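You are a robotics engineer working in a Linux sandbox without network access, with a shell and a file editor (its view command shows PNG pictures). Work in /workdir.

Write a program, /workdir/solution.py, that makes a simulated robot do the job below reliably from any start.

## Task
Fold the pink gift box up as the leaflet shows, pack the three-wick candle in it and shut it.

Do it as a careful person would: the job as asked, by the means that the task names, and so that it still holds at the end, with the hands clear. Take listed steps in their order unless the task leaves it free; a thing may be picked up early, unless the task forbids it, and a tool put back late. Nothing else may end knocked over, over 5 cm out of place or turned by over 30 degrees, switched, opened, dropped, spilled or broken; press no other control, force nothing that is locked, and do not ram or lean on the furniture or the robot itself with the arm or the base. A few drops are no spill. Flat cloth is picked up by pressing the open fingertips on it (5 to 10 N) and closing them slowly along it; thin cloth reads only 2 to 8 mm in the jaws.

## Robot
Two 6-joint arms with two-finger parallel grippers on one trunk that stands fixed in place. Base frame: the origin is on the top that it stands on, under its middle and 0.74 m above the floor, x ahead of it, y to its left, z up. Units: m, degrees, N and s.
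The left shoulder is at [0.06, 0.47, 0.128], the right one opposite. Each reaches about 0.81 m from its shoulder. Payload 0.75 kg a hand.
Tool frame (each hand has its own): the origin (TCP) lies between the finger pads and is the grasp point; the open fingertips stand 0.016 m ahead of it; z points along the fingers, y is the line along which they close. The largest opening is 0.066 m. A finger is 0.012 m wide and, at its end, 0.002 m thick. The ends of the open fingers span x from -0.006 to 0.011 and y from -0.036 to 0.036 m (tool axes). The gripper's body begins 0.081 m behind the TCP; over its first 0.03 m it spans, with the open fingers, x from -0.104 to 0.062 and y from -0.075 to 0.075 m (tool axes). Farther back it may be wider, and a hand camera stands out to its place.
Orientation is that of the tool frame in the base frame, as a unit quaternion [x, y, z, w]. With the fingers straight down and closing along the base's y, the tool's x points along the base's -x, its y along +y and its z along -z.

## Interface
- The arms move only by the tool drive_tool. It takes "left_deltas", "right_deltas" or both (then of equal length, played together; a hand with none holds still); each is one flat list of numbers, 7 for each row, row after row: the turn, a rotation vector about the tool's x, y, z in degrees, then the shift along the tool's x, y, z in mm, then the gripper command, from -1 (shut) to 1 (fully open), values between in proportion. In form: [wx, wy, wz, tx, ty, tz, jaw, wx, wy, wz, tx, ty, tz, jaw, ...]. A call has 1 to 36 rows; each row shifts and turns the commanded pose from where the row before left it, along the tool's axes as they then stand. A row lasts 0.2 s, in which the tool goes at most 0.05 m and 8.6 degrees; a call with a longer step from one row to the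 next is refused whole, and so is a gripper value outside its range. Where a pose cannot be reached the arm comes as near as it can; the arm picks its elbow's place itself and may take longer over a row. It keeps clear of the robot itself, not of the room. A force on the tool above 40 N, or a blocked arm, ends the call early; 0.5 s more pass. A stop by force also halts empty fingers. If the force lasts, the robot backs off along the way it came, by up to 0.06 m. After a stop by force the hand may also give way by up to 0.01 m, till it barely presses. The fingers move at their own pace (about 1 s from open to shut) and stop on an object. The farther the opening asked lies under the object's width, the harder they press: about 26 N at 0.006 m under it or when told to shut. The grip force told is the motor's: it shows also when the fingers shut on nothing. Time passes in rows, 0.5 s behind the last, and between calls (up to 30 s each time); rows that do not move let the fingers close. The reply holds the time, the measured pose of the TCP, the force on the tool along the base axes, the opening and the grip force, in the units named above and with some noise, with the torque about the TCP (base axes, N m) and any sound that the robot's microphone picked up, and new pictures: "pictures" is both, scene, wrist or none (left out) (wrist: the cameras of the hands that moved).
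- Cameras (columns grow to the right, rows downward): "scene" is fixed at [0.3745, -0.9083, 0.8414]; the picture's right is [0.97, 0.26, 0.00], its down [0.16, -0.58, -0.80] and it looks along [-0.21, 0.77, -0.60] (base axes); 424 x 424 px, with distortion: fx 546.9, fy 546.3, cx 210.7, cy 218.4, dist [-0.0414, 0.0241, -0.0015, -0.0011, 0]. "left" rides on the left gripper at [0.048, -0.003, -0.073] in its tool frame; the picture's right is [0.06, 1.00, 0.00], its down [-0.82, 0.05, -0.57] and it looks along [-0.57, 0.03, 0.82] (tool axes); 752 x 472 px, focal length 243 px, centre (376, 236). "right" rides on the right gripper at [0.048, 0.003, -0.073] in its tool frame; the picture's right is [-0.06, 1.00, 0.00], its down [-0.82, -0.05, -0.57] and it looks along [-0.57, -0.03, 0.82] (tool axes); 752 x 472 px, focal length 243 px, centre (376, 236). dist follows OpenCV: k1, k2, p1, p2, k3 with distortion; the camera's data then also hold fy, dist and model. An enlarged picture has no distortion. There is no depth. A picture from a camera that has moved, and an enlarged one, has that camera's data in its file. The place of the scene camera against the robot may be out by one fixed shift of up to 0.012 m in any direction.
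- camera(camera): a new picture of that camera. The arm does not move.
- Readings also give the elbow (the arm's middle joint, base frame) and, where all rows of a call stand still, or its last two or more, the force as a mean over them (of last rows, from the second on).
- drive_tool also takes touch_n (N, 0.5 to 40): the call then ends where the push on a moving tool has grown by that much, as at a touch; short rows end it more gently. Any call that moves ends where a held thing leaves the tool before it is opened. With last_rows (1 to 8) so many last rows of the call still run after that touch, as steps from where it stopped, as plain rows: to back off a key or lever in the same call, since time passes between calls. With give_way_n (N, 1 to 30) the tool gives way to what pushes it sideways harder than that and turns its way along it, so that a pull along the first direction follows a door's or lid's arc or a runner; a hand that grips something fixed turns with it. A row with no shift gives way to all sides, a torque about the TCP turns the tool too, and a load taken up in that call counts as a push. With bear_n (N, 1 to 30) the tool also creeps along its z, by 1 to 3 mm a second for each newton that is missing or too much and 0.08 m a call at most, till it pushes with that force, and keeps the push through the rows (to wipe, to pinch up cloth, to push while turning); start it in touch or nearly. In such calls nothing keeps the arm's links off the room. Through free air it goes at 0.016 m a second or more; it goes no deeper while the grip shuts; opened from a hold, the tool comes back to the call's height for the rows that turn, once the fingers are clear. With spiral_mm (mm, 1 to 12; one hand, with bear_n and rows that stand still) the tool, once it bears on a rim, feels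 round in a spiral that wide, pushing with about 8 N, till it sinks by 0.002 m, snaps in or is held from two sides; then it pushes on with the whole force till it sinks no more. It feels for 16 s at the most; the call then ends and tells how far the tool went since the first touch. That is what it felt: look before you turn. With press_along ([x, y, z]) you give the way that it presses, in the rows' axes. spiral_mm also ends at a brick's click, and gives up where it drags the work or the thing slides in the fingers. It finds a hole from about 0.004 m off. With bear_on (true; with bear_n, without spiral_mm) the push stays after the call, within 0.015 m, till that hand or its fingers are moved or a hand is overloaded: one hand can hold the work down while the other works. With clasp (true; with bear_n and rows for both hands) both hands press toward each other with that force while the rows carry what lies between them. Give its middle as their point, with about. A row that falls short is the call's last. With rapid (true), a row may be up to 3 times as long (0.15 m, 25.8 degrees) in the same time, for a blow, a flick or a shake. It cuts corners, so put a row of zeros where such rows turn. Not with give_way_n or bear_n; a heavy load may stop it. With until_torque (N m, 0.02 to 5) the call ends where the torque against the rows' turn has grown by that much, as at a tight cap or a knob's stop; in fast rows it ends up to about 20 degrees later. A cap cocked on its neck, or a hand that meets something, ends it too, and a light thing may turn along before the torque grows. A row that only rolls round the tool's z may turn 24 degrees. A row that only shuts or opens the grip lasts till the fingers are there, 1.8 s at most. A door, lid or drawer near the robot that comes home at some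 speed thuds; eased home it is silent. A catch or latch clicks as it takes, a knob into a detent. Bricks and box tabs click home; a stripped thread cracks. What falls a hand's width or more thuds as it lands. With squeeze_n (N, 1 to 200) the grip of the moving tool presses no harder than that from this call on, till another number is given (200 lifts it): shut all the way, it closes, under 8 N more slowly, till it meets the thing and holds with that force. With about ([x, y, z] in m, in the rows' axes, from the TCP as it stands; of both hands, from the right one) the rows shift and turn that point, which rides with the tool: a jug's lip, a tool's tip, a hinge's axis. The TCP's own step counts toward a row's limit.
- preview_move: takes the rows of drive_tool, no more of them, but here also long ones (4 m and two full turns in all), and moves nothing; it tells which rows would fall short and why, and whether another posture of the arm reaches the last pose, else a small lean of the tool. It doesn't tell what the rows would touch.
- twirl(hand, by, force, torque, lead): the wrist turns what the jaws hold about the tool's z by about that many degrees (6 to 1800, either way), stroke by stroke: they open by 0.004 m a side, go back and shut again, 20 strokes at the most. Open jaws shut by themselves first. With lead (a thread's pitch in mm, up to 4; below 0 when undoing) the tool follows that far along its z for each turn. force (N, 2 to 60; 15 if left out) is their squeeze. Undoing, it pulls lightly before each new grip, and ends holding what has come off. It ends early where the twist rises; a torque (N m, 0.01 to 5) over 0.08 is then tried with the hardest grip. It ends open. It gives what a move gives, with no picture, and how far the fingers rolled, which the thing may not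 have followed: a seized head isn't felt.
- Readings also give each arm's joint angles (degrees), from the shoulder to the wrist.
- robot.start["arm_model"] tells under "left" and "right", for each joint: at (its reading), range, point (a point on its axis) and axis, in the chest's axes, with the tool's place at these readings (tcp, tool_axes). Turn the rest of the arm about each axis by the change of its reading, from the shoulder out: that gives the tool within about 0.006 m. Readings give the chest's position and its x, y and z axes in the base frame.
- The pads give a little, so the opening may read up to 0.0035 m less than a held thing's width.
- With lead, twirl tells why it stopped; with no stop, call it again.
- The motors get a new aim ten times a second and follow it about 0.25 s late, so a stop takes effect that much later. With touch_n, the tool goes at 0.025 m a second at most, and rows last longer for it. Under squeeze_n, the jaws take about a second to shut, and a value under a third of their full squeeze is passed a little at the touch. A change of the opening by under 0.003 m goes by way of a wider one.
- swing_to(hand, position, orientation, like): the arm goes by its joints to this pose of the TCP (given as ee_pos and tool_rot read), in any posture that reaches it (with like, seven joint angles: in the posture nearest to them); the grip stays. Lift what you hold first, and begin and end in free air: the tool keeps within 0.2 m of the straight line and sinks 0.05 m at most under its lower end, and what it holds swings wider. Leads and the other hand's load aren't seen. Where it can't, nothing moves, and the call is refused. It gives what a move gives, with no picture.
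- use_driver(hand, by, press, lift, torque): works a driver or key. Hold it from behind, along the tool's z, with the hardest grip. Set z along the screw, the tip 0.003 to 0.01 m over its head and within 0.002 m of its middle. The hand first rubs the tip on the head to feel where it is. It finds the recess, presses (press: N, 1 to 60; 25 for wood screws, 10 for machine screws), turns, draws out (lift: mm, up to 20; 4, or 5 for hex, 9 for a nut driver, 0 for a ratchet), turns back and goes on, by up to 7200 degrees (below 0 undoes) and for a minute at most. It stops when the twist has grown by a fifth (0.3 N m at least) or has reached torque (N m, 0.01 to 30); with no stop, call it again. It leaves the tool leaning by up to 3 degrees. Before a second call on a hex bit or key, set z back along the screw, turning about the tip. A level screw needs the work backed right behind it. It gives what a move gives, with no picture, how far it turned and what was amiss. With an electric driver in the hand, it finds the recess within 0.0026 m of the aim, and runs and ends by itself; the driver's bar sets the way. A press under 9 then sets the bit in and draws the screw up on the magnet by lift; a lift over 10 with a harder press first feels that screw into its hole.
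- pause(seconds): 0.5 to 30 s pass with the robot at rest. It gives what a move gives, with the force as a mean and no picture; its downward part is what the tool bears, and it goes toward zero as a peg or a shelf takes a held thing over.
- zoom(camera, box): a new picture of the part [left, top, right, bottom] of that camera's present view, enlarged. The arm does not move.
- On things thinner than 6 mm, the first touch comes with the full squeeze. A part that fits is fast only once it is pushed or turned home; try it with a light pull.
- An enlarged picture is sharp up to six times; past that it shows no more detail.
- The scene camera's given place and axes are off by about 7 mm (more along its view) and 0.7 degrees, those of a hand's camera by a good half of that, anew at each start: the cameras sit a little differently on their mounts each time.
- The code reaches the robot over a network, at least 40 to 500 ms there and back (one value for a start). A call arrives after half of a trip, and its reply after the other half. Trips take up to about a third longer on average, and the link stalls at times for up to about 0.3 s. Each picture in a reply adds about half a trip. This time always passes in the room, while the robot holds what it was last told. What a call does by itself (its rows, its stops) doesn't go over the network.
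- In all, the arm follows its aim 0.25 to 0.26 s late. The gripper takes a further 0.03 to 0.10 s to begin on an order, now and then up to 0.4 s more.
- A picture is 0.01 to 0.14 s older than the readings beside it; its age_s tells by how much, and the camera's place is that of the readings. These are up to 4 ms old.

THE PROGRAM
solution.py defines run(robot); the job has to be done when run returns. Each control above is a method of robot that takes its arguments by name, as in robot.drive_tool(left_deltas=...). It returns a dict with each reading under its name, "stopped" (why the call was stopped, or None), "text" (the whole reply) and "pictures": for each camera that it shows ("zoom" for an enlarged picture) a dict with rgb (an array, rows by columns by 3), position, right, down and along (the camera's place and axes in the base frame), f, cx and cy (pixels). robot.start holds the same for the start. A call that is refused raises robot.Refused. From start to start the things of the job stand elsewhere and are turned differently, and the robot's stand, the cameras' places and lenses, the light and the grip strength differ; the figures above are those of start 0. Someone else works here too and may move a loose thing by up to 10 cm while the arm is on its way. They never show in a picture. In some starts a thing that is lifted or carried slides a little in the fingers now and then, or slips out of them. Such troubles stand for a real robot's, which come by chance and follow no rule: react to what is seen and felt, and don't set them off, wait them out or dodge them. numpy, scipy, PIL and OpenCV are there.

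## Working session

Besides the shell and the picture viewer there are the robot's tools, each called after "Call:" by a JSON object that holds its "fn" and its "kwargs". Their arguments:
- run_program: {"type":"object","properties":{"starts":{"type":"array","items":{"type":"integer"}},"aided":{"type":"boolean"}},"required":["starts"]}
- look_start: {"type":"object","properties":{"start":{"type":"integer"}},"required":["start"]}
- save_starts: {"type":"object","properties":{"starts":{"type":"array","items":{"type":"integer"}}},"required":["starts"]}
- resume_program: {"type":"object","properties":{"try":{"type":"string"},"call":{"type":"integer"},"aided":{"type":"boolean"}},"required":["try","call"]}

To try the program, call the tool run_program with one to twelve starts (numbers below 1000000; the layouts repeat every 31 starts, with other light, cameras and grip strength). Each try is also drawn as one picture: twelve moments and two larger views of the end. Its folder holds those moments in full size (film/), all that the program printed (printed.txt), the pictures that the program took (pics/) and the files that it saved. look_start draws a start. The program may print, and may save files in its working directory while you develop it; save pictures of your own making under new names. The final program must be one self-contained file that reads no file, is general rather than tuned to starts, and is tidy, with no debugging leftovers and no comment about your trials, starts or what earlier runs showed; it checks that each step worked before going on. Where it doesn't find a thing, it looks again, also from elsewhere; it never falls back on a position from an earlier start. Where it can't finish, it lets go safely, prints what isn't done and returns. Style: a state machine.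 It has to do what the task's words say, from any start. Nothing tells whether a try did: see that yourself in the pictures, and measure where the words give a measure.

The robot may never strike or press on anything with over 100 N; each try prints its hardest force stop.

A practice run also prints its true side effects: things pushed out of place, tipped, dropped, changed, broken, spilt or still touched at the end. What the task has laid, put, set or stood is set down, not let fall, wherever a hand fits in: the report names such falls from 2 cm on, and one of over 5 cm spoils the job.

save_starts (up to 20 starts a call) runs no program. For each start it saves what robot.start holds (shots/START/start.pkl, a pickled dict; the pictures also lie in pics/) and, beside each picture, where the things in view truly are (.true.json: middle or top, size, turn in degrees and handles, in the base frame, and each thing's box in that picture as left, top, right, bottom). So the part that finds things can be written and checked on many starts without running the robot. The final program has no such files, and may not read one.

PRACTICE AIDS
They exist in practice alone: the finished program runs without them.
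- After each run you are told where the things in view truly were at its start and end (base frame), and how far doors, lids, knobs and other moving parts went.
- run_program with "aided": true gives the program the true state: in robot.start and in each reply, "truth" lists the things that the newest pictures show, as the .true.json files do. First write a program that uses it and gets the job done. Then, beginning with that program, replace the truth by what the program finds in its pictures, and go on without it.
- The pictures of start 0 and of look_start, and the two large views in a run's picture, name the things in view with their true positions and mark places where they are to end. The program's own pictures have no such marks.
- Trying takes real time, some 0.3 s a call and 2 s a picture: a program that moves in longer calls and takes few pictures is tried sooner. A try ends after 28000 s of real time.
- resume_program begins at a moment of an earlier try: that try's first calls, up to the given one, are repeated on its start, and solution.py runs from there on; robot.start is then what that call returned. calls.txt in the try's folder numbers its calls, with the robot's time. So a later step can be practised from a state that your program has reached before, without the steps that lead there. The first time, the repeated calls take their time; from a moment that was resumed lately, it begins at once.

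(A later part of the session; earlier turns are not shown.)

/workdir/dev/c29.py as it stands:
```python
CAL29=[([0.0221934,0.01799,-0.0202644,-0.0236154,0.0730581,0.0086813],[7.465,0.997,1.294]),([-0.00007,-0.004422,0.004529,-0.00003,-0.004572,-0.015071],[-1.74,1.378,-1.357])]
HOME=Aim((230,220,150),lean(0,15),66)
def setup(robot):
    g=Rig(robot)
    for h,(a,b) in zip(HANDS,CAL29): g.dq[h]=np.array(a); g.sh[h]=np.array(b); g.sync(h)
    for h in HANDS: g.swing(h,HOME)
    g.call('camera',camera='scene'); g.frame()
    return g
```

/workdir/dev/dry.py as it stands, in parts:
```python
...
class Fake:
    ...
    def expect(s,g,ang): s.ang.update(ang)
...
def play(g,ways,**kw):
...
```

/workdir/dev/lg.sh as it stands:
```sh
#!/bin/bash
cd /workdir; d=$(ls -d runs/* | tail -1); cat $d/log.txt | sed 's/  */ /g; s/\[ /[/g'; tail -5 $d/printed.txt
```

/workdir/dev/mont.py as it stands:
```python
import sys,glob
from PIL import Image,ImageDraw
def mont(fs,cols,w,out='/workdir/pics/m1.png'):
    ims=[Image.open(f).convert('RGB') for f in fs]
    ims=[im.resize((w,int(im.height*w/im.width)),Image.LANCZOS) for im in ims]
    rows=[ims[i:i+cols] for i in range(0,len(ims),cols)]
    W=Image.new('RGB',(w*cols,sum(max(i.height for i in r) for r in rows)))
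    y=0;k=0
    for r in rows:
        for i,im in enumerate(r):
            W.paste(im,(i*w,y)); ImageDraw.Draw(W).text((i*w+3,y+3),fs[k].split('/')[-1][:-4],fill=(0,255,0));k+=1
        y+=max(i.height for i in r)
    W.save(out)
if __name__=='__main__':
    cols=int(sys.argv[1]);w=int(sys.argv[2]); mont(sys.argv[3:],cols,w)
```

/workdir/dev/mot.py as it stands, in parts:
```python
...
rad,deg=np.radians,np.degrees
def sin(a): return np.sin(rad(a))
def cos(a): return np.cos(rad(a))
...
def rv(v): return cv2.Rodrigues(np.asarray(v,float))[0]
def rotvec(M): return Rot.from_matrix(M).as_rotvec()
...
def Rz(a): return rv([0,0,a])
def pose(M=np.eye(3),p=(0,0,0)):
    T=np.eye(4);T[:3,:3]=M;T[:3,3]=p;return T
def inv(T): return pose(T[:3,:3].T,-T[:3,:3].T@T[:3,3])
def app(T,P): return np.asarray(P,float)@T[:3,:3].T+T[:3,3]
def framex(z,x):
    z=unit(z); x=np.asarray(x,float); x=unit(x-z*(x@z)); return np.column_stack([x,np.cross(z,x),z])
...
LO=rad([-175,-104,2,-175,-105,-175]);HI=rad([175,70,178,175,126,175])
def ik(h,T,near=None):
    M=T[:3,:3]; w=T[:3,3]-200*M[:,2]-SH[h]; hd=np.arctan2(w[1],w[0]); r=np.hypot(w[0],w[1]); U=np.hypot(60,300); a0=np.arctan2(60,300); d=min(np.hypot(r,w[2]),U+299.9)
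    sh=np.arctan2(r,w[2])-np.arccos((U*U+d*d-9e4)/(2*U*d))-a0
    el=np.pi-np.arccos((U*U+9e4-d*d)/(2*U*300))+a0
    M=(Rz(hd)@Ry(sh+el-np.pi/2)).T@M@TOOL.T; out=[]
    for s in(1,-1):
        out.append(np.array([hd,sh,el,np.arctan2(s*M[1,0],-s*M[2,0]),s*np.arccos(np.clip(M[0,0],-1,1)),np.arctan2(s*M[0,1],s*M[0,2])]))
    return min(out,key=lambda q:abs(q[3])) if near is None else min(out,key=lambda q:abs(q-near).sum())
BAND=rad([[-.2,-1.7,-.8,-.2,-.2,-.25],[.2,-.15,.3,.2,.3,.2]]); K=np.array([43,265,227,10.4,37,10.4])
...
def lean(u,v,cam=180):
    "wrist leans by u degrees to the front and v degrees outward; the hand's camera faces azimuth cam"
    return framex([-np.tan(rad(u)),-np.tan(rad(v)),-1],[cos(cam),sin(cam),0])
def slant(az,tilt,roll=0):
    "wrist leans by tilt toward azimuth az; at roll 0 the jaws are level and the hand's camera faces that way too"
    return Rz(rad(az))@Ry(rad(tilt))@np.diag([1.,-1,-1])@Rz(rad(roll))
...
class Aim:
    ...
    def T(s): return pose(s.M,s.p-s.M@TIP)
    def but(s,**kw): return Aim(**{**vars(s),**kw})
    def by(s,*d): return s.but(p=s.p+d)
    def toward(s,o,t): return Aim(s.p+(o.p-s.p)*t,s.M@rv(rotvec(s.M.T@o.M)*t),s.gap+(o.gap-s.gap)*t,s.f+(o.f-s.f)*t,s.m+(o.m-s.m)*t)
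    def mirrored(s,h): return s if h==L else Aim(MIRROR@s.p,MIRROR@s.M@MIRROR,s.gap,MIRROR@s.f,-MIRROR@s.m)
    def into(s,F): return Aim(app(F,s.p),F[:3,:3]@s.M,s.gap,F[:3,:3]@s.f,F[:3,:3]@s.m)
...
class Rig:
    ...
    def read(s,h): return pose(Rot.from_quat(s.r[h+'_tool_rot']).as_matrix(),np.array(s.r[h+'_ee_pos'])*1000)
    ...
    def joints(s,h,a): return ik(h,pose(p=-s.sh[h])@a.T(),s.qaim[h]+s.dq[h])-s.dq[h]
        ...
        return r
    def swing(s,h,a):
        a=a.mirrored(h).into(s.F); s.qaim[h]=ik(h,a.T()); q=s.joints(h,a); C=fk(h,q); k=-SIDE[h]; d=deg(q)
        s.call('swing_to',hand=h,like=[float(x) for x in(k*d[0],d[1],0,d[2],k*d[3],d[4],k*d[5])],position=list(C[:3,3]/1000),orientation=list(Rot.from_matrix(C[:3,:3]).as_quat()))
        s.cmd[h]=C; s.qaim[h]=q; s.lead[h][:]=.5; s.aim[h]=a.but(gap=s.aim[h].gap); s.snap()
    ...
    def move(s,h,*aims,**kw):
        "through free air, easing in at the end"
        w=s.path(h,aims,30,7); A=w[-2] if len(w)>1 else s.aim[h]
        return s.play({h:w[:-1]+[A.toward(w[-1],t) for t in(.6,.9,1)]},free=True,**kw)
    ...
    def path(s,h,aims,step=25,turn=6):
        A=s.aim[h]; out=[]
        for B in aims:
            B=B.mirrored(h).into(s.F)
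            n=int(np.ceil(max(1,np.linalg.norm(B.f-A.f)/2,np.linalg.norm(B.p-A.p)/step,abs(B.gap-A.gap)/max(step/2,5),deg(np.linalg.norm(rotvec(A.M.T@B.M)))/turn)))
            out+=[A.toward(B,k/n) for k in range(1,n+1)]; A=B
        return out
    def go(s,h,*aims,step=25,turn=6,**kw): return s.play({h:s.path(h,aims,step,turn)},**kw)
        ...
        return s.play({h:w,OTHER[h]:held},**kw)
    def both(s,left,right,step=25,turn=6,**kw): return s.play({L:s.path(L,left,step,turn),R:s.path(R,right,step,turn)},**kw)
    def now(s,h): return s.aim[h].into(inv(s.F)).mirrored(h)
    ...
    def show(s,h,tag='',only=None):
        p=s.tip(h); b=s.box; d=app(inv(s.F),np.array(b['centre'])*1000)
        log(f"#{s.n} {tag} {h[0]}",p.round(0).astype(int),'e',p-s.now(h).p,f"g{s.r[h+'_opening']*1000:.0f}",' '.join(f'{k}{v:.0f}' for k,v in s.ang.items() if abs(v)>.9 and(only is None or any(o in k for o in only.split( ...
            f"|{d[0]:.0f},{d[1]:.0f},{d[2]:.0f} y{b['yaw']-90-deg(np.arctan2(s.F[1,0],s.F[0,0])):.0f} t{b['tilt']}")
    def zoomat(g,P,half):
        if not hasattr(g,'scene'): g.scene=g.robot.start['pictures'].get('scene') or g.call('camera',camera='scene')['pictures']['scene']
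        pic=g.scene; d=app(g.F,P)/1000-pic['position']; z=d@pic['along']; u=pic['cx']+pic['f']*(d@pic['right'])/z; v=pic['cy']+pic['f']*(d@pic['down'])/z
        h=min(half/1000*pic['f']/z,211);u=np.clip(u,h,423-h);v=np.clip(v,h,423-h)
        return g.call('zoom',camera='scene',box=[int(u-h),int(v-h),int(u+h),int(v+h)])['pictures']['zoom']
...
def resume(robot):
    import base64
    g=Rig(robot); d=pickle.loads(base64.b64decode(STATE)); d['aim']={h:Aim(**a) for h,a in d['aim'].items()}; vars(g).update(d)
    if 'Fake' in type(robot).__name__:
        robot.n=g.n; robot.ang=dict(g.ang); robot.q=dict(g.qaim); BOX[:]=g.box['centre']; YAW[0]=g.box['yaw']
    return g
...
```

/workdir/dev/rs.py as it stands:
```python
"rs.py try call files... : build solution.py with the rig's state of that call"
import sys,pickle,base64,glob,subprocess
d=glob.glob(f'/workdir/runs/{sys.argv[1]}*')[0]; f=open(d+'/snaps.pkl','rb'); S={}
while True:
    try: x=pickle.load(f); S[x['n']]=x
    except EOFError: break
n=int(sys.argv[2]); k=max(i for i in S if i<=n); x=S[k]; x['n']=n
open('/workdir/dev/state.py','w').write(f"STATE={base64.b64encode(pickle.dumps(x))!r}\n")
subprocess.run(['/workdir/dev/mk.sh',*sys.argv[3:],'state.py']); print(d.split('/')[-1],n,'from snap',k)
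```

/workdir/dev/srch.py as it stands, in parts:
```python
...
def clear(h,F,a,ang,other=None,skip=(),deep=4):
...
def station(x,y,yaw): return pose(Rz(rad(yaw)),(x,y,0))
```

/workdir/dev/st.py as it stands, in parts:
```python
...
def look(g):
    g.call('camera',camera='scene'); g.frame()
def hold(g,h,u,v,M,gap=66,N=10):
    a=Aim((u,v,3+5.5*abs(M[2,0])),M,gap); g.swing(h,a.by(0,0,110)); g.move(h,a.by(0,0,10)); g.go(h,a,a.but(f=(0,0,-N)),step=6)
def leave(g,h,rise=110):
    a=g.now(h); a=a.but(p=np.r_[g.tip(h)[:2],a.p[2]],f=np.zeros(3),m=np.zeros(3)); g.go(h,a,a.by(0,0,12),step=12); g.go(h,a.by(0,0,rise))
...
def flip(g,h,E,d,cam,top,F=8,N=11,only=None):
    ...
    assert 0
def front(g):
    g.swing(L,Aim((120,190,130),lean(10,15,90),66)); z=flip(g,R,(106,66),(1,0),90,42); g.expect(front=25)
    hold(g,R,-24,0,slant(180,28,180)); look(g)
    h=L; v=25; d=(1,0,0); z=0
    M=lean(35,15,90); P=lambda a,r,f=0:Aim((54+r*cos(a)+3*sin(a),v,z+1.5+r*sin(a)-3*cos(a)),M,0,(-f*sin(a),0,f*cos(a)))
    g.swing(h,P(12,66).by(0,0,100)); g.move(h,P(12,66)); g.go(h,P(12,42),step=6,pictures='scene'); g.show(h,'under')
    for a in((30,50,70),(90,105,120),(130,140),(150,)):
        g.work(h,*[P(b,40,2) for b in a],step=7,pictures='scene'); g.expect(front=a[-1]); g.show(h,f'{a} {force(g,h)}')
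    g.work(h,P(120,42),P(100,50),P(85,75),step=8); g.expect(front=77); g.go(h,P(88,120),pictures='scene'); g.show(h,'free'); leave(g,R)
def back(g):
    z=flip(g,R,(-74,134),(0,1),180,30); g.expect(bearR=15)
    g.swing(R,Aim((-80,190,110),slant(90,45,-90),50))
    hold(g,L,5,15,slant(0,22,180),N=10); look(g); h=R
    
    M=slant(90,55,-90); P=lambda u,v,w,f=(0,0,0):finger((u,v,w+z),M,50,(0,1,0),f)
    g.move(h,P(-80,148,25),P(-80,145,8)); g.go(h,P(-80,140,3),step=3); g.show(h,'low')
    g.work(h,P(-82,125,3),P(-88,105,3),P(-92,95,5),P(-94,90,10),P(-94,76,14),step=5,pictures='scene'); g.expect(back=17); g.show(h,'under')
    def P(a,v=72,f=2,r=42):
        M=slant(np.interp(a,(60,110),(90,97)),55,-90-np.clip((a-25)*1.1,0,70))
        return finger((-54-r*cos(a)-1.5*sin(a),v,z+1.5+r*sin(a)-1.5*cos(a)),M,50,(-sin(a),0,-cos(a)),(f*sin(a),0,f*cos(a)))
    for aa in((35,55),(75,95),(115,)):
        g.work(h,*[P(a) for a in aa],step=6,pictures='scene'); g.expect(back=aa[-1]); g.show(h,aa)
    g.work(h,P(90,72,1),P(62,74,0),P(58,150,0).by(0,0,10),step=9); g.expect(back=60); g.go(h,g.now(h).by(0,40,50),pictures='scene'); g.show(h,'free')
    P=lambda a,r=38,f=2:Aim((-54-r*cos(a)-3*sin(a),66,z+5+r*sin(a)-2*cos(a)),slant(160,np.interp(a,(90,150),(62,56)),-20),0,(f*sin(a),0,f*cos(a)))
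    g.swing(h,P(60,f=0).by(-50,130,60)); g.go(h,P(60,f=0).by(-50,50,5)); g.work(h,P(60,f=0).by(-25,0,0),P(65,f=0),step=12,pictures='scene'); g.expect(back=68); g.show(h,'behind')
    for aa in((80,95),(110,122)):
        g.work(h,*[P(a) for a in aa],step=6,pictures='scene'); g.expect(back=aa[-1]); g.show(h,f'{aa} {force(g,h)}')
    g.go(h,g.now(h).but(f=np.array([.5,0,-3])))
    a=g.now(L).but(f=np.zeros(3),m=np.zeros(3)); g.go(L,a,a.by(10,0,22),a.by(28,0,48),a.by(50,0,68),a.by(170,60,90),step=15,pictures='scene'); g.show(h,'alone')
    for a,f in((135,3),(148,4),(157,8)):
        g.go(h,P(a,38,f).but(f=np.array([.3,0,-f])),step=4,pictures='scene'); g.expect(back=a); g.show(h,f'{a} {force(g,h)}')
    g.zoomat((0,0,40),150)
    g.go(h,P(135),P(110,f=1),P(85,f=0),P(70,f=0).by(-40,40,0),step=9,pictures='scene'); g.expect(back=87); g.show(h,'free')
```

```bash
cd /workdir/dev; ./lg.sh
```

```text
#18 level 1.6 -1.0 r [80 67 2] e [0.1 0.7 -0.6] g66 |1,-1,2 y1 t0
#20 shut r [77 67 1] e [-0.3 1.2 -0.2] g60 |1,-1,2 y0 t0
#21 t21.0 r [69 68 9] e [-5.9 1.5 -2.9] g45 front6 |1,0,2 y0 t0
#24 free r [56 68 55] e [-1. 1.1 -8.9] g66 front6 |0,-0,2 y0 t0
#29 shut r [76 68 0] e [-0.8 1.9 -0.3] g59 front6 |0,-0,2 y0 t0
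#30 t21.0 r [73 68 12] e [-0.7 2.4 -0.3] g57 front31 |0,-0,2 y0 t0
#31 t42 r [69 68 20] e [1.1 2.3 -0.5] g53 front52 |1,1,2 y-1 t0
#34 free r [45 67 57] e [0.8 -0.2 -4.1] g66 front22 |-0,0,2 y0 t0
#41 under l [105 27 4] e [9.1 1.7 -2.8] g0 front20 |0,0,2 y0 t0
#42 (30, 50, 70) [-2. -0.9 -1.9] l [67 25 39] e [-3.6 -0.4 0.5] g0 front77 |-1,-0,2 y0 t0
#43 (90, 105, 120) [-2.4 -2.2 -3. ] l [34 25 38] e [-2.7 0.2 0.1] g0 front121 |-1,-0,2 y0 t0
#44 (130, 140) [-2.3 -2.2 -3.7] l [25 25 31] e [-0.5 0.2 1.6] g0 fearL-2 fearR-2 front136 |-1,-0,2 y0 t0
#45 (150,) [-3.1 -3.8 -5.6] l [22 25 28] e [1.5 0.1 4.3] g0 fearL-10 fearR-10 front140 |-1,-0,2 y0 t0
#47 free l [61 26 119] e [-0.3 0.6 -2.5] g0 fearL-2 fearR-2 front75 |-1,-0,2 y0 t0
#55 level 1.3 -1.2 r [-74 109 2] e [-0.5 0.7 -0.4] g66 fearL-2 fearR-2 front75 |-1,-0,2 y0 t0
#57 shut r [-75 105 0] e [-0.7 -0.2 0. ] g58 fearL-2 fearR-2 front75 |-1,-0,2 y0 t0
#58 t15.0 r [-76 104 8] e [-2. 1.5 -0.3] g57 fearL-2 fearR-2 front75 bearR18 |-1,-2,2 y-1 t0
#59 t30 r [-77 99 15] e [-3.4 0.4 -0.4] g55 fearL-2 fearR-2 front75 bearR35 |-1,-1,2 y-2 t0
#62 free r [-73 75 58] e [-0.1 1. -4.9] g66 fearL-2 fearR-2 front75 bearR12 |0,0,2 y0 t0
#69 low r [-80 126 22] e [-0.1 0.1 0.6] g50 fearL-2 fearR-2 front75 bearR12 |1,1,2 y-1 t0
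#70 under r [-94 69 25] e [-0.1 7.1 -7.5] g51 fearL-2 fearR-2 front75 bearR38 back4 |0,2,2 y-2 t0
#71 (35, 55) r [-64 60 55] e [6.2 2. 1.9] g50 fearL-2 fearR-2 front75 bearR95 back1 |-0,6,2 y-4 t0
#72 (75, 95) r [-23 70 57] e [7. 4.1 3.6] g50 fearL-2 fearR-2 front75 bearR50 |-1,6,2 y-4 t0
#73 (115,) r [-10 72 51] e [5. 4.7 1.7] g50 fearL-2 fearR-2 front75 bearR50 |-1,6,2 y-4 t0
#75 free r [-68 177 111] e [-0.8 0.2 -2.8] g50 fearL-2 fearR-2 front75 bearR42 |-1,6,2 y-4 t0
#78 behind r [-72 65 38] e [0.9 -1.2 1.6] g0 fearL-2 fearR-2 front75 bearR42 |-1,6,2 y-4 t0
#79 (80, 95) [0.6 -0.3 -1.4] r [-50 70 44] e [3.6 3.8 3.1] g0 fearL-2 fearR-2 front75 bearR42 |-1,6,2 y-4 t0
#80 (110, 122) [3.1 -1.5 -2. ] r [-34 69 38] e [2.7 3. 1.3] g0 fearL-2 fearR-2 front75 bearR42 |-1,6,2 y-4 t0
#82 alone r [-36 68 33] e [0.8 1.9 -3.3] g0 fearL-2 fearR-2 front75 bearR42 |-1,6,2 y-4 t0
#83 135 [2.8 -1.2 -2.5] r [-32 67 28] e [-2.8 1.3 -3.7] g0 fearL-2 fearR-2 front75 bearR42 |-1,6,2 y-4 t0
#84 148 [10. -4.9 -7.2] r [-27 67 19] e [-4. 1.2 -5.8] g0 fearL-2 fearR-2 front75 bearR42 |-1,6,2 y-4 t0
#85 157 [-0.7 0.2 2. ] r [-28 71 6] e [-7.5 5.5 -13.6] g0 fearL-2 fearR-2 front75 bearR28 |-1,5,2 y-4 t0
#87 free r [-108 105 39] e [1.4 -1.3 1. ] g0 fearL-2 fearR-2 front75 bearR39 |-1,5,2 y-4 t0
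```

```bash
cd /workdir/dev
python3 - <<'E'
s=open('st.py').read()
i=s.index('def back')
new='''def on_ear(wall,ear,r,s,gap,z=0,skew=30,f=(0,0,0)):
    "fingers astride the back ear, their tips r from the wall's crease and s from the ear's"
    out=np.array([-cos(wall),0,sin(wall)]); e=np.array([sin(wall)*sin(ear),cos(ear),cos(wall)*sin(ear)])
    return Aim(np.array([-54,85,1.5+z])+r*out+s*e,framex(-e*cos(skew)-out*sin(skew),-out),gap,f)
def back(g):
    h=R; z=flip(g,h,(-74,134),(0,1),180,42); g.expect(bearR=25)
    a=on_ear(0,45,26,13,22,z); o=np.array([-.3,1,0])
    g.swing(h,a.by(*o*55).by(0,0,70).but(gap=40))
    hold(g,L,10,-25,slant(40,28,180),N=9); look(g)
    g.move(h,a.by(*o*40).by(0,0,16).but(gap=40)); g.go(h,a.by(*o*33).by(0,0,7).but(gap=40),a.by(*o*10).by(0,0,5).but(gap=34),step=5); g.expect(bearR=45); g.go(h,a,step=4,pictures='scene'); g.show(h,'in')
    g.go(h,a.but(gap=0),step=10,pictures='scene'); g.show(h,'pinch')
    P=lambda t,gap=0:on_ear(t,np.interp(t,(0,30,95,137),(45,40,0,-12)),26,13,gap,z,f=(0,0,-2*(t>40)))
    for tt in((15,30),(45,60),(75,90),(105,)):
        g.expect(back=tt[-1],bearR=np.interp(tt[-1],(0,30,95,137),(45,40,0,-12))); g.go(h,*[P(t) for t in tt],step=6,turn=3,pictures='scene'); g.show(h,tt)
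    a=g.now(L).but(f=np.zeros(3),m=np.zeros(3)); g.go(L,a,a.by(6,6,22),a.by(22,20,55),a.by(60,150,80),step=15,pictures='scene'); g.show(h,'alone')
    for t in(120,135,145):
        g.expect(back=min(t,137),bearR=-10); g.go(h,P(t),step=6,turn=3,pictures='scene'); g.show(h,t)
    g.zoomat((0,-40,40),150)
    g.expect(back=80,bearR=9); g.go(h,P(120),P(100),P(80),step=8,turn=4); a=P(80,30); g.go(h,a,a.by(*a.M[:,2]*-70),step=12); look(g); g.show(h,'free')
'''
s=s[:i]+new
open('st.py','w').write(s)
E
cat > e13.py <<'E'
def run(robot):
    g=resume(robot); look(g)
    back(g)
E
grep -n . ../runs/040*/calls.txt | sed -n 46,52p; python3 rs.py 040 49 mot.py geo.py c29.py st.py e13.py; python3 dry.py q
```

```text
46:46 83.8 s drive_tool
47:47 85.0 s drive_tool
48:48 87.1 s drive_tool
49:49 88.7 s drive_tool
50:50 91.5 s swing_to
51:51 93.3 s drive_tool
52:52 94.7 s drive_tool
040_start29 49 from snap 49
  swing right [ 60.   6. 110.   6.  62.  20.]
#61 line 248 flip Lf+/Rd405=14
  swing right [ 33. -13. 150.  83.  41. 122.]
  swing left [ -65.   17.   90.  -20.   47. -132.]
#65 line 212 hold l:shank/front=-9
#66 line 212 hold l:shank/front=-11
#68 line 270 back r:elbow=-153 l:shank/front=-11
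#69 line 270 back r:elbow=-153 r:rail/table=10 l:shank/front=-11
#70 line 270 back r:rail/table=5 l:shank/front=-11
#71 line 271 back r:rail/table=5 l:shank/front=-11 r:shank/bearR=-0
#72 line 274 back r:rail/table=8 l:shank/front=-11 r:shank/bearR=-0
#73 line 274 back r:lim5=-5 r:jump=-358 l:shank/front=-11 r:shank/bearR=-0
#74 line 274 back r:lim5=6 l:shank/front=-11 r:shank/bearR=-0
#75 line 274 back l:shank/front=-11 r:shank/bearR=-0
#76 line 275 back r:shank/bearR=-0
#77 line 277 back r:shank/bearR=-2
#78 line 277 back r:rail/table=4 r:shank/bearR=-1 r:rail/innerR=0
#79 line 277 back r:rail/table=-9 r:shank/bearR=-5 r:rail/innerR=-8
#81 line 279 back r:rail/table=-5 r:shank/bearR=-1
calls 83 time 70
```

```bash
cd /workdir/dev; cat > /tmp/s1.py <<'E'
exec(open('/workdir/dev/srch.py').read())
for F in(station(226,-5,40),station(228,-10,48),station(240,10,50)):
  out=[]
  for g0,g1,b0,b1,r in itertools.product((20,30,40),(30,40,50),(45,55),(-10,-25),(30,)):
    w={};q=None;Q=[]
    for t in(0,15,30,45,60,75,90,105,120,130,140):
        b=np.interp(t,(0,30,95,137),(b0,b0-8,0,b1)); a=on_ear(t,b,r,14,22 if t==0 else 3,0,np.interp(t,(0,137),(g0,g1)))
        o,d=clear(R,F,a,{'back':t,'bearR':b,'front':75},skip=('bearR',)); T=a.mirrored(R).into(F).T()
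        if q is None: q=ik(R,T); q=ik(R,T,q+rad([0,0,0,-180,-2*d[4],-180])) if q[5]>0 else q
        q=ik(R,T,q); Q.append(deg(q)); o['lim']=deg(np.minimum(q-LO,HI-q)).min()-8; o.pop('q4')
        for k,v in o.items():
            if v<w.get(k,(1e9,))[0]: w[k]=(v,t)
    s=sorted(w.items(),key=lambda x:x[1])[:3]; out.append((s[0][1][0]+.2*s[1][1][0],(g0,g1,b0,b1,r),s,np.array(Q)))
  out.sort(key=lambda x:-x[0])
  for sc,p,s,Q in out[:3]: print(p,' '.join(f'{k}={v[0]:.0f}@{v[1]}' for k,v in s))
  print(out[0][3][::2].round().astype(int))
E
python3 /tmp/s1.py
```

```text
(20, 40, 55, -25, 30) rail/innerR=13@140 elb=14@0 cam/innerR=14@75
(30, 40, 55, -25, 30) elb=7@0 sing=10@0 rail/table=12@0
(30, 30, 55, -25, 30) elb=7@0 rail/table=9@140 sing=10@0
[[  49    6  138 -103  -30  -52]
 [  44   14  121 -130  -53  -10]
 [  37   23  114 -123  -69   12]
 [  36   25  112 -119  -71   45]
 [  38   27  105 -127  -72   89]
 [  41   33   93 -135  -80  117]]
(20, 40, 55, -25, 30) lim=9@140 rail/innerR=13@140 cam/innerR=14@75
(30, 40, 55, -25, 30) lim=9@140 elb=12@0 rail/table=12@0
(30, 30, 55, -25, 30) rail/table=9@140 cam/innerR=10@105 rail/innerR=11@140
[[  43    9  133 -113  -38  -53]
 [  41   18  114 -135  -61  -14]
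 [  36   28  105 -129  -77   12]
 [  35   30  103 -125  -79   46]
 [  38   32   95 -132  -80   88]
 [  41   38   83 -139  -88  116]]
(30, 30, 55, -25, 30) rail/table=9@140 cam/innerR=10@105 rail/innerR=11@140
(20, 30, 55, -25, 30) cam/table=7@90 cam/innerR=7@75 rail/table=9@140
(20, 40, 55, -25, 30) lim=4@140 rail/innerR=13@140 cam/innerR=14@75
[[  44   11  134  -94  -33  -72]
 [  42   19  111 -134  -57  -14]
 [  38   31   97 -130  -79   15]
 [  36   36   94 -124  -83   47]
 [  37   37   90 -126  -82   85]
 [  39   40   82 -132  -86  112]]
```

```bash
cd /workdir/dev; python3 - <<'E'
s=open('mot.py').read()
s=s.replace("def swing(s,h,a):\n        a=a.mirrored(h).into(s.F); s.qaim[h]=ik(h,a.T()); q=s.joints(h,a)","def swing(s,h,a,bent=0):\n        a=a.mirrored(h).into(s.F); s.qaim[h]=ik(h,a.T(),bent=bent); q=s.joints(h,a)")
s=s.replace("def ik(h,T,near=None):","def ik(h,T,near=None,bent=0):").replace("    return min(out,key=lambda q:abs(q[3])) if","    if bent: return out[bent<0]\n    return min(out,key=lambda q:abs(q[3])) if")
open('mot.py','w').write(s)
s=open('st.py').read()
i=s.index('def back')
new='''def back(g):
    h=R; z=flip(g,h,(-74,134),(0,1),180,42); g.expect(bearR=25)
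    E=lambda b,s,gap:on_ear(0,b,28,s,gap,z,20)
    hold(g,L,0,-10,slant(90,15,90),N=9); look(g)
    g.swing(h,E(38,64,34).by(0,20,50),-1)
    g.move(h,E(38,64,34)); g.expect(bearR=52); g.go(h,E(40,44,32),E(48,28,28),E(55,14,20),step=5,pictures='scene'); g.show(h,'in')
    g.go(h,E(55,14,0),step=10,pictures='scene'); g.show(h,'pinch')
    B=lambda t:np.interp(t,(0,30,95,137),(55,47,0,-25))
    P=lambda t,gap=0:on_ear(t,B(t),28,14,gap,z,np.interp(t,(0,137),(20,40)),f=(0,0,-2*(t>40)))
    for tt in((15,30),(45,60),(75,),(90,105),(120,),(135,),(145,)):
        g.expect(back=min(137,tt[-1]),bearR=B(tt[-1])); g.go(h,*[P(t) for t in tt],step=6,turn=3,pictures='scene'); g.show(h,tt)
        if tt==(75,): a=g.now(L).but(f=np.zeros(3),m=np.zeros(3)); g.go(L,a,a.by(0,6,22),a.by(12,20,60),a.by(70,170,100),step=15,pictures='scene'); g.show(h,'alone')
    g.zoomat((0,-40,40),150)
    g.expect(back=80,bearR=9); g.go(h,P(120),P(100),P(80),step=8,turn=4); a=P(80,30); g.go(h,a,a.by(*a.M[:,2]*-70),step=12); look(g); g.show(h,'free')
'''
s=s[:i]+new
open('st.py','w').write(s)
E
python3 rs.py 040 49 mot.py geo.py c29.py st.py e13.py; python3 dry.py q
```

```text
040_start29 49 from snap 49
  swing right [ 60.   6. 110.   6.  62.  20.]
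#61 line 249 flip Lf+/Rd405=14
  swing left [-77.  22.  80.   8.  60.  64.]
#64 line 213 hold Lrail/Rmotor=10 Lrail/Rd405=-13 Lrail/Rwrist=8 Lcam/Rd405=-8 Lmotor/Rmotor=-11 Lmotor/Rd405=-15 Lmotor/Rwrist=-13 Ld405/Rmotor=-14 Ld405/Rwrist=-14 Lwrist/Rwrist=-15 Lf+/Rmotor=4 Lf+/Rd405=3 Lf-/Rmotor=2 Lf-/Rd405=-10 Lf-/Rwrist=6 Lmotor/Rrail=10 Ld405/Rrail=-15 Ld405/Rd405=11 Ld405/Rcam=-13 Lwrist/Rmotor=-13 Lwrist/Rd405=-26 Lwrist/Rrail=8
#65 line 213 hold Lrail/Rmotor=14 Lrail/Rd405=14 Lmotor/Rrail=10 Lmotor/Rmotor=-11 Lmotor/Rd405=-12 Lmotor/Rwrist=10 Lmotor/Rf+=9 Ld405/Rrail=-14 Ld405/Rcam=-15 Ld405/Rmotor=-14 Ld405/Rd405=11 Ld405/Rwrist=8 Ld405/Rf+=9 Lwrist/Rrail=8 Lwrist/Rmotor=-13 Lwrist/Rd405=-27 Lwrist/Rwrist=-15
  swing right [  26.   -4.  140. -109.  -57.  -50.]
#70 line 272 back r:shank/bearR=-2
#71 line 276 back r:shank/bearR=-0
#72 line 276 back l:d405/lid=4 r:shank/bearR=-1
#73 line 276 back l:d405/lid=-16 l:d405/tuck=2 r:shank/bearR=-1
#74 line 277 back r:shank/bearR=-1
#75 line 276 back r:shank/bearR=-1
#76 line 276 back r:shank/bearR=-1
#77 line 276 back r:shank/bearR=-1
#78 line 276 back r:shank/bearR=-6
#80 line 279 back r:shank/bearR=-1
calls 82 time 71
```

```bash
cd /workdir/dev; python3 - <<'E'
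s=open('st.py').read()
s=s.replace("""    hold(g,L,0,-10,slant(90,15,90),N=9); look(g)
    g.swing(h,E(38,64,34).by(0,20,50),-1)
""","""    g.swing(h,E(38,64,34).by(0,20,50),-1)
    hold(g,L,5,-10,slant(90,15,-90),N=9); look(g)
""")
s=s.replace("g.swing(L,Aim((120,190,130),lean(10,15,90),66))","g.swing(L,Aim((120,210,130),lean(10,15,90),66))")
s=s.replace("g.show(h,'free'); leave(g,R)","g.show(h,'free'); g.go(h,g.now(h).by(0,120,30)); leave(g,R)")
open('st.py','w').write(s)
E
python3 rs.py 040 49 mot.py geo.py c29.py st.py e13.py; python3 dry.py q
```

```text
040_start29 49 from snap 49
  swing right [ 60.   6. 110.   6.  62.  20.]
#61 line 249 flip Lf+/Rd405=14
  swing right [  26.   -4.  140. -109.  -57.  -50.]
  swing left [ -76.   21.   82.    8.   60. -115.]
#70 line 272 back r:shank/bearR=-2
#71 line 276 back r:shank/bearR=-0
#72 line 276 back r:shank/bearR=-1
#73 line 276 back r:shank/bearR=-1
#74 line 277 back r:shank/bearR=-1
#75 line 276 back r:shank/bearR=-1
#76 line 276 back r:shank/bearR=-1
#77 line 276 back r:shank/bearR=-1
#78 line 276 back r:shank/bearR=-6
#80 line 279 back r:shank/bearR=-1
calls 82 time 71
```

Call:
{"fn": "resume_program", "kwargs": {"try": "040_start29", "call": 49, "aided": true}}

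```text
start 29: the program ran to its end; ended at 183 s after 43 calls; force stops 0; side effects: gift mailer right dust is still touched; picture: runs/041_start29/film.png
truly, at the start (base frame, m): pink gift box middle [0.222, -0.014, 0.002], turned 89.0 degrees; three-wick candle middle [0.108, 0.269, 0.017], turned 28.0 degrees; pink gift box inside top [0.218, -0.014, 0.003], turned 89.0 degrees; pink gift box left front ear middle [0.3, -0.123, 0.002], turned to -0.0 degrees (shut 90.0, open 0.0); pink gift box front wall middle [0.302, -0.014, 0.002], turned to 0.0 degrees (shut 90.0, open 0.0); pink gift box left outer wall middle [0.22, -0.129, 0.002], turned to -0.0 degrees (shut 90.0, open 0.0); pink gift box left wall top middle [0.22, -0.158, 0.002], turned to 0.0 degrees (shut 90.0, open 0.0); pink gift box right front ear middle [0.302, 0.094, 0.002], turned to -0.0 degrees (shut 90.0, open 0.0); pink gift box left inner wall middle [0.22, -0.188, 0.002], turned to 0.0 degrees (shut 90.0, open 0.0); pink gift box left back ear middle [0.141, -0.121, 0.002], turned to 0.0 degrees (shut 90.0, open 0.0); pink gift box right outer wall middle [0.223, 0.101, 0.002], turned to -0.0 degrees (shut 90.0, open 0.0); pink gift box back wall middle [0.141, -0.013, 0.002], turned to -0.0 degrees (shut 90.0, open 0.0); pink gift box right inner wall middle [0.223, 0.161, 0.002], turned to 0.0 degrees (shut 90.0, open 0.0); pink gift box right wall top middle [0.223, 0.131, 0.002], turned to 0.0 degrees (shut 90.0, open 0.0); pink gift box right back ear middle [0.143, 0.096, 0.002], turned to 0.0 degrees (shut 90.0, open 0.0); pink gift box left lid wing middle [0.06, -0.108, 0.002], turned to 0.0 degrees (shut 90.0, open 0.0)
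truly, at the end (base frame, m): pink gift box middle [0.193, -0.011, 0.008], turned 131.0 degrees; three-wick candle middle [0.108, 0.269, 0.017], turned 28.0 degrees; pink gift box inside top [0.19, -0.014, 0.009], turned 131.0 degrees; pink gift box left back ear middle [0.224, -0.129, 0.035], turned to 3.2 degrees (shut 90.0, open 0.0); pink gift box left inner wall middle [0.308, -0.142, 0.007], turned to 0.7 degrees (shut 90.0, open 0.0); pink gift box left lid wing middle [0.178, -0.154, 0.089], turned to 8.5 degrees (shut 90.0, open 0.0); pink gift box left wall top middle [0.288, -0.12, 0.006], turned to 1.1 degrees (shut 90.0, open 0.0); pink gift box left outer wall middle [0.269, -0.098, 0.006], turned to 1.1 degrees (shut 90.0, open 0.0); pink gift box right front ear middle [0.17, 0.112, 0.029], turned to -2.1 degrees (shut 90.0, open 0.0); pink gift box left front ear middle [0.312, -0.051, 0.025], turned to -2.1 degrees (shut 90.0, open 0.0); pink gift box right inner wall middle [0.078, 0.12, 0.011], turned to -0.0 degrees (shut 90.0, open 0.0); pink gift box right wall top middle [0.098, 0.098, 0.01], turned to 0.4 degrees (shut 90.0, open 0.0); pink gift box right outer wall middle [0.117, 0.075, 0.01], turned to 0.2 degrees (shut 90.0, open 0.0); pink gift box back wall middle [0.151, -0.049, 0.038], turned to 80.5 degrees (shut 90.0, open 0.0); pink gift box lid middle [0.115, -0.082, 0.088], turned to -58.3 degrees (shut 90.0, open 0.0); pink gift box front wall middle [0.241, 0.03, 0.028], turned to 74.4 degrees (shut 90.0, open 0.0)
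truly, parts that move: pink gift box left front ear turns from 90 (shut) to 0 (open) degrees: -0 at the start, -9.7 to 0.1 on the way, -2.1 at the end; pink gift box front wall turns from 90 (shut) to 0 (open) degrees: 0 at the start, 0 to 140.3 on the way, 74.4 at the end; pink gift box left outer wall turns from 90 (shut) to 0 (open) degrees: -0 at the start, -0 to 2.5 on the way, 1.1 at the end; pink gift box left wall top turns from 90 (shut) to 0 (open) degrees: 0 at the start, 0 to 3.7 on the way, 1.1 at the end; pink gift box right front ear turns from 90 (shut) to 0 (open) degrees: -0 at the start, -9.7 to 0.1 on the way, -2.1 at the end; pink gift box left inner wall turns from 90 (shut) to 0 (open) degrees: 0 at the start, 0 to 0.7 on the way, 0.7 at the end; pink gift box left back ear turns from 90 (shut) to 0 (open) degrees: 0 at the start, -24.7 to 55.4 on the way, 3.2 at the end; pink gift box right outer wall turns from 90 (shut) to 0 (open) degrees: -0 at the start, -0 to 2.3 on the way, 0.2 at the end
```

```bash
cd /workdir/dev; ./lg.sh | sed 's/fearL-2 fearR-2 front75//'
```

```text
#55 level 1.5 -0.9 r [-76 109 2] e [-1.6 0.6 -0.6] g66  |0,0,2 y0 t0
#57 shut r [-76 105 1] e [-1.6 0.2 -0.1] g58  |-1,-1,2 y0 t0
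#58 t21.0 r [-79 98 9] e [-5.2 -3.4 -2.4] g44  bearR5 |-2,-2,2 y-1 t0
#61 free r [-74 87 58] e [-1.5 0.2 -4.8] g66  bearR5 |0,0,2 y0 t0
#66 shut r [-74 105 1] e [-0.3 0.3 -0.1] g58  bearR6 |-1,-1,2 y0 t0
#67 t21.0 r [-77 102 11] e [-3.5 0.6 -0.7] g56  bearR30 |-1,-2,2 y-1 t0
#68 t42 r [-78 96 19] e [-3.7 0.8 -0.8] g53  bearR53 |-1,-2,2 y-2 t0
#71 free r [-76 67 60] e [-4. -0.3 -0.6] g66  bearR24 |0,0,2 y0 t0
#78 in r [-80 95 13] e [2.5 1.9 1.8] g20  bearR41 |0,0,2 y0 t0
#79 pinch r [-79 94 14] e [3.5 1.4 2.4] g2  bearR55 |1,1,2 y1 t0
#80 (15, 30) r [-72 95 22] e [1.5 0.6 -1.1] g2  bearR48 back22 lid-18 |1,0,2 y0 t0
#81 (45, 60) r [-68 97 23] e [-5.6 -0.3 -4.1] g6  bearR36 back35 lid-38 |1,0,2 y0 t0
#82 (75,) r [-65 99 24] e [-7.4 0.4 -4.3] g9  bearR31 back42 lid-51 |1,0,2 y0 t0
#83 alone r [-63 99 25] e [-5.4 0.5 -3.3] g9  bearR30 back43 lid-52 |2,1,2 y1 t0
#84 (90, 105) r [-49 103 25] e [-0.6 3.7 -2.4] g2  bearR-5 back101 lid-116 |2,1,3 y1 t1
#85 (120,) r [-43 103 22] e [0.2 4.7 -3.8] g2  bearR-15 back118 lid-66 |4,-0,2 y1 t0
#86 (135,) r [-36 100 28] e [1.9 2.1 4.4] g2 outerL2  bearR-18 back132 wingR2 lid-67 |5,2,5 y2 t2
#87 (145,) r [-30 101 21] e [4.1 3.1 0.4] g2  bearR-25 back140 wingR24 lid-88 |7,3,2 y3 t0
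#92 free r [-57 159 58] e [-3.7 3.1 -8.4] g30 fearL-2 fearR-2 front74 outerR1 topR1 bearR3 back80 wingR8 lid-58 |0,0,8 y0 t5
```

```bash
cd /workdir/dev; d=$(ls -d ../runs/* | tail -1); ls $d/pics/*scene*.png | tail -14 | xargs -n1 basename | tr '\n' ' '; python3 mont.py 3 424 $(ls $d/pics/*scene*.png | tail -10 | sed -n '1p;3p;6p') 
```

```text
090_scene.png 096_scene.png 098_scene.png 099_scene.png 100_scene.png 101_scene.png 102_scene.png 103_scene.png 104_scene.png 105_scene.png 106_scene.png 107_scene.png 108_scene.png 113_scene.png 
```

View /workdir/pics/m1.png

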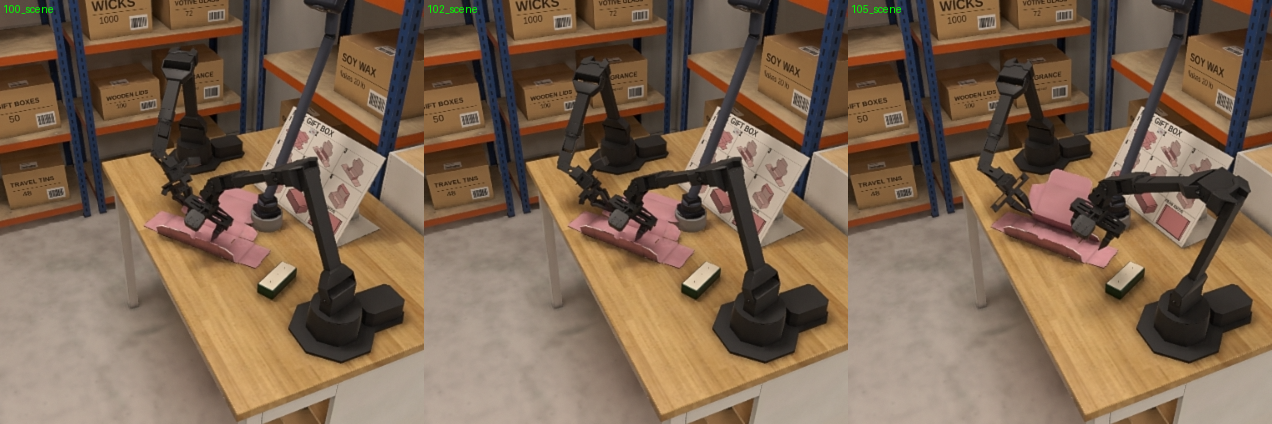

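```bash
cd /workdir/dev
cat > /tmp/s1.py <<'E'
exec(open('/workdir/dev/srch.py').read())
def on_ear(k,wall,ear,r,s,gap,z=0,skew=30,f=(0,0,0),cam=-1):
    out=np.array([k*cos(wall),0,sin(wall)]); e=np.array([-k*sin(wall)*sin(ear),cos(ear),cos(wall)*sin(ear)])
    return Aim(np.array([54*k,85,1.5+z])+r*out+s*e,framex(-e*cos(skew)-out*sin(skew),cam*out),gap,f)
def trial(k,Fs,bent,cam,g0,g1,b0,b1,r=28):
    w={};q=None;Q=[]; n='fb'[k<0]+'earR'; wl=['front','back'][k<0]
    for t,F in Fs:
        b=np.interp(t,(0,30,95,137),(b0,b0-8,0,b1)); a=on_ear(k,t,b,r,14,22 if t==0 else 3,0,np.interp(t,(0,137),(g0,g1)),cam=cam)
        o,d=clear(R,F,a,{'front':75,wl:min(t,137),n:b},skip=(n,)); T=a.mirrored(R).into(F).T()
        q=ik(R,T,bent=bent) if q is None else ik(R,T,q); Q.append(deg(q)); o['lim']=deg(np.minimum(q-LO,HI-q)).min()-8; o.pop('q4')
        if len(Q)>1: o['jump']=70-abs(Q[-1]-Q[-2]).max()
        for kk,v in o.items():
            if v<w.get(kk,(1e9,))[0]: w[kk]=(v,t)
    s=sorted(w.items(),key=lambda x:x[1])[:3]; return (s[0][1][0]+.2*s[1][1][0],(bent,cam,g0,g1,b0,b1),s,np.array(Q))
def best(k,Fs,n=3):
    out=sorted([trial(k,Fs,*p) for p in itertools.product((1,-1),(-1,1),(10,20,30),(35,45),(55,),(-25,))],key=lambda x:-x[0])
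    for sc,p,s,Q in out[:n]: print(p,' '.join(f'{k}={v[0]:.0f}@{v[1]}' for k,v in s))
    print(out[0][3][::3].round().astype(int))
TS=(0,15,30,45,60,75,90,105,120,130,145)
if 1:
  for F in(station(205,0,0),station(205,0,15),station(205,30,0)): best(1,[(t,F) for t in TS])
  print('back')
  for F0 in((220,0,0),(220,0,15)):
    mix=lambda a,b,t:station(*(np.array(a)*(1-t)+np.array(b)*t)); F1=(245,-20,48)
    best(-1,[(0,mix(F0,F1,t)) for t in(0,.25,.5,.75)]+[(t,station(*F1)) for t in TS[:-1]]+[(130,mix(F1,(215,0,0),t)) for t in(.25,.5,.75,1)]+[(t,station(215,0,0)) for t in(145,120,100,75)])
E
python3 /tmp/s1.py
```

```text
(1, -1, 30, 45, 55, -25) jump=-84@130 lim=-11@120 sing=-3@130
(1, -1, 20, 45, 55, -25) jump=-87@130 lim=-12@120 sing=-2@130
(-1, 1, 30, 45, 55, -25) jump=-265@120 lim=-13@120 sing=-2@130
[[  39   30   99   50   67    2]
 [  45   12  125   69   33  -47]
 [  48    9  135  104   29 -132]
 [  61    5  139  -32  -11  -31]]
(-1, -1, 10, 45, 55, -25) lim=-11@0 sing=5@145 rail/innerR=8@145
(-1, -1, 10, 35, 55, -25) lim=-11@0 cam/innerR=4@75 cam/table=4@75
(-1, -1, 20, 35, 55, -25) lim=-12@0 rail/table=5@145 rail/innerR=6@145
[[  43   28   98 -135  -56  178]
 [  43   18  121  -97  -38  107]
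 [  40   19  124  -90  -48   45]
 [  50   11  131  -86  -25    3]]
(1, -1, 30, 45, 55, -25) jump=-79@130 lim=-9@120 sing=-5@130
(1, -1, 20, 45, 55, -25) jump=-83@130 lim=-11@120 sing=-5@130
(1, -1, 10, 45, 55, -25) jump=-86@130 lim=-12@120 sing=-4@130
[[  42   33   94   50   67    5]
 [  49   15  120   67   32  -42]
 [  52   12  131  104   27 -130]
 [  64    9  133  -27   -9  -34]]
back
(1, -1, 10, 45, 55, -25) sing=-8@0 elb=4@75 rail/innerR=8@145
(1, -1, 10, 35, 55, -25) sing=-8@0 elb=2@100 cam/innerR=4@75
(-1, -1, 30, 35, 55, -25) lim=-10@0 sing=2@0 elb=3@0
[[  82    3  140  -73    6  -24]
 [  46    8  132 -121  -38  -35]
 [  38   23  106 -139  -71  -13]
 [  33   32  100 -127  -83   27]
 [  37   33   92 -136  -82   89]
 [  41   20  114 -125  -62  109]
 [  48   15  128 -108  -50  127]
 [  59    7  148  -52  -40    6]]
(-1, -1, 30, 35, 55, -25) sing=2@0 elb=3@0 rail/table=5@145
(-1, -1, 30, 45, 55, -25) sing=2@0 elb=3@0 lim=6@0
(-1, -1, 10, 45, 55, -25) sing=-2@0 elb=4@75 rail/innerR=8@145
[[  84    3  146   55  -21 -161]
 [  49    5  145  -73  -26  -82]
 [  39   15  118 -133  -55  -17]
 [  33   30  102 -128  -79   28]
 [  35   34   95 -130  -81   85]
 [  39   19  121 -115  -59   99]
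 [  50   12  136  -90  -43  113]
 [  61    5  147  -54  -34   10]]
```

```bash
cd /workdir/dev; python3 - <<'E'
s=open('mot.py').read()
s=s.replace("    def both(s,left","""    def ride(s,h,a,F,step=14,turn=4,**kw):
        "slides the box, which the hand holds at the aim a, to the frame F"
        F0=s.F; A=s.now(h); w=rotvec(F0[:3,:3].T@F[:3,:3]); n=int(max(np.linalg.norm(F[:3,3]-F0[:3,3])/step,deg(abs(w[2]))/turn,len(s.path(h,[a],step,turn))))+1; s.F=F
        return s.play({h:[A.toward(a,t).mirrored(h).into(pose(F0[:3,:3]@rv(w*t),F0[:3,3]+t*(F[:3,3]-F0[:3,3]))) for t in np.linspace(0,1,n+1)[1:]]},**kw)
    def both(s,left""")
s=s.replace("def inv(T)","def place(x,y,turn): return pose(Rz(rad(turn)),(x,y,0))\ndef inv(T)")
open('mot.py','w').write(s)
s=open('st.py').read()
i=s.index('def front'); j=s.index('def on_ear'); k=s.index('def back')
front='''def front(g):
    h=L; v=40; g.swing(R,Aim((-40,230,130),slant(90,10,-90),66)); z=flip(g,h,(106,v),(1,0),90,42); g.expect(front=22)
    def P(a,r,gap,f=0):
        out=np.array([cos(a),0,sin(a)]); return Aim(np.array([54,v,1.5+z])+r*out,framex(-out,(0,1,0)),gap,(0,0,-f))
    g.go(h,P(60,100,66)); g.move(h,P(36,68,36)); g.expect(front=48); g.go(h,P(38,46,34),P(44,34,28),P(50,28,22),step=5,pictures='scene'); g.show(h,'in')
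    g.go(h,P(50,28,0),step=10,pictures='scene'); g.show(h,'pinch')
    for a in(90,125,137,146):
        g.expect(front=min(a,140)); g.go(h,*[P(b,28,0,2) for b in np.linspace(g.ang['front'] if a>90 else 50,a,4)[1:]],step=6,turn=4,pictures='scene'); g.show(h,a)
    g.expect(front=77); g.go(h,P(125,28,0),P(100,28,0),P(77,28,0),step=8,turn=6); g.go(h,P(77,28,30),P(77,110,30),step=14); g.go(h,P(77,130,66).by(0,150,0)); look(g); g.show(h,'free')
'''
back='''def back(g):
    h=R; z=flip(g,h,(-74,134),(0,1),180,42); g.expect(bearR=25)
    E=lambda b,s,gap:on_ear(0,b,28,s,gap,z,20)
    g.swing(h,E(38,64,34).by(0,20,50),-1)
    g.move(h,E(38,64,34)); g.expect(bearR=52); g.go(h,E(40,44,32),E(48,28,28),E(55,14,20),step=5,pictures='scene'); g.show(h,'in')
    g.go(h,E(55,14,0),step=10,pictures='scene'); g.show(h,'pinch')
    g.ride(h,E(55,14,0),place(245,-20,48),pictures='scene'); g.show(h,'slid')
    B=lambda t:np.interp(t,(0,30,95,137),(55,47,0,-25))
    P=lambda t,gap=0,f=2:on_ear(t,B(t),28,14,gap,z,np.interp(t,(0,137),(20,40)),f=(0,0,-f*(t>10)))
    for tt in((15,30),(45,60),(75,90),(105,120,130)):
        g.expect(back=min(137,tt[-1]),bearR=B(tt[-1])); g.go(h,*[P(t) for t in tt],step=6,turn=4,pictures='scene'); g.show(h,tt)
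    g.ride(h,P(130,f=0),place(220,10,0),pictures='scene'); g.show(h,'slid')
    g.go(h,P(145),step=6,turn=3,pictures='scene'); g.show(h,145)
    g.expect(back=80,bearR=9); g.go(h,P(120),P(100),P(80),step=8,turn=5); a=P(80,30,0); g.go(h,a,a.by(*a.M[:,2]*-40),a.by(*a.M[:,2]*-45).by(0,0,40),step=12); look(g); g.show(h,'free')
'''
open('st.py','w').write(s[:i]+front+s[j:k]+back)
E
cat > e13.py <<'E'
def run(robot):
    g=resume(robot); look(g)
    front(g); back(g)
E
python3 rs.py 032 11 mot.py geo.py c29.py st.py e13.py; python3 dry.py q
```

```text
032_start29 11 from snap 10
  swing right [37.  8. 96. 10. 77. -5.]
  swing left [-62.  19.  92.  -5.  65.  -9.]
#29 line 263 front l:shank/front=-2
#30 line 265 front l:shank/front=-0
#31 line 265 front l:shank/front=-0
#33 line 265 front l:shank/front=-0
#35 line 265 front l:rail/table=5 l:shank/front=-5 l:rail/back=2
#36 line 266 front l:shank/front=-0
  swing right [ 58.   9. 106.   6.  64.  17.]
  swing right [  26.    1.  134. -111.  -59.  -50.]
#55 line 276 back r:shank/bearR=-2
#56 line 277 back r:shank/bearR=-2
#57 line 281 back r:shank/bearR=-0
#58 line 281 back r:shank/bearR=-1
#59 line 281 back r:shank/bearR=-1
#60 line 281 back r:shank/bearR=-1
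#61 line 282 back r:shank/bearR=-1
#62 line 283 back r:shank/bearR=-6
#63 line 284 back r:shank/bearR=-1
calls 65 time 137
```

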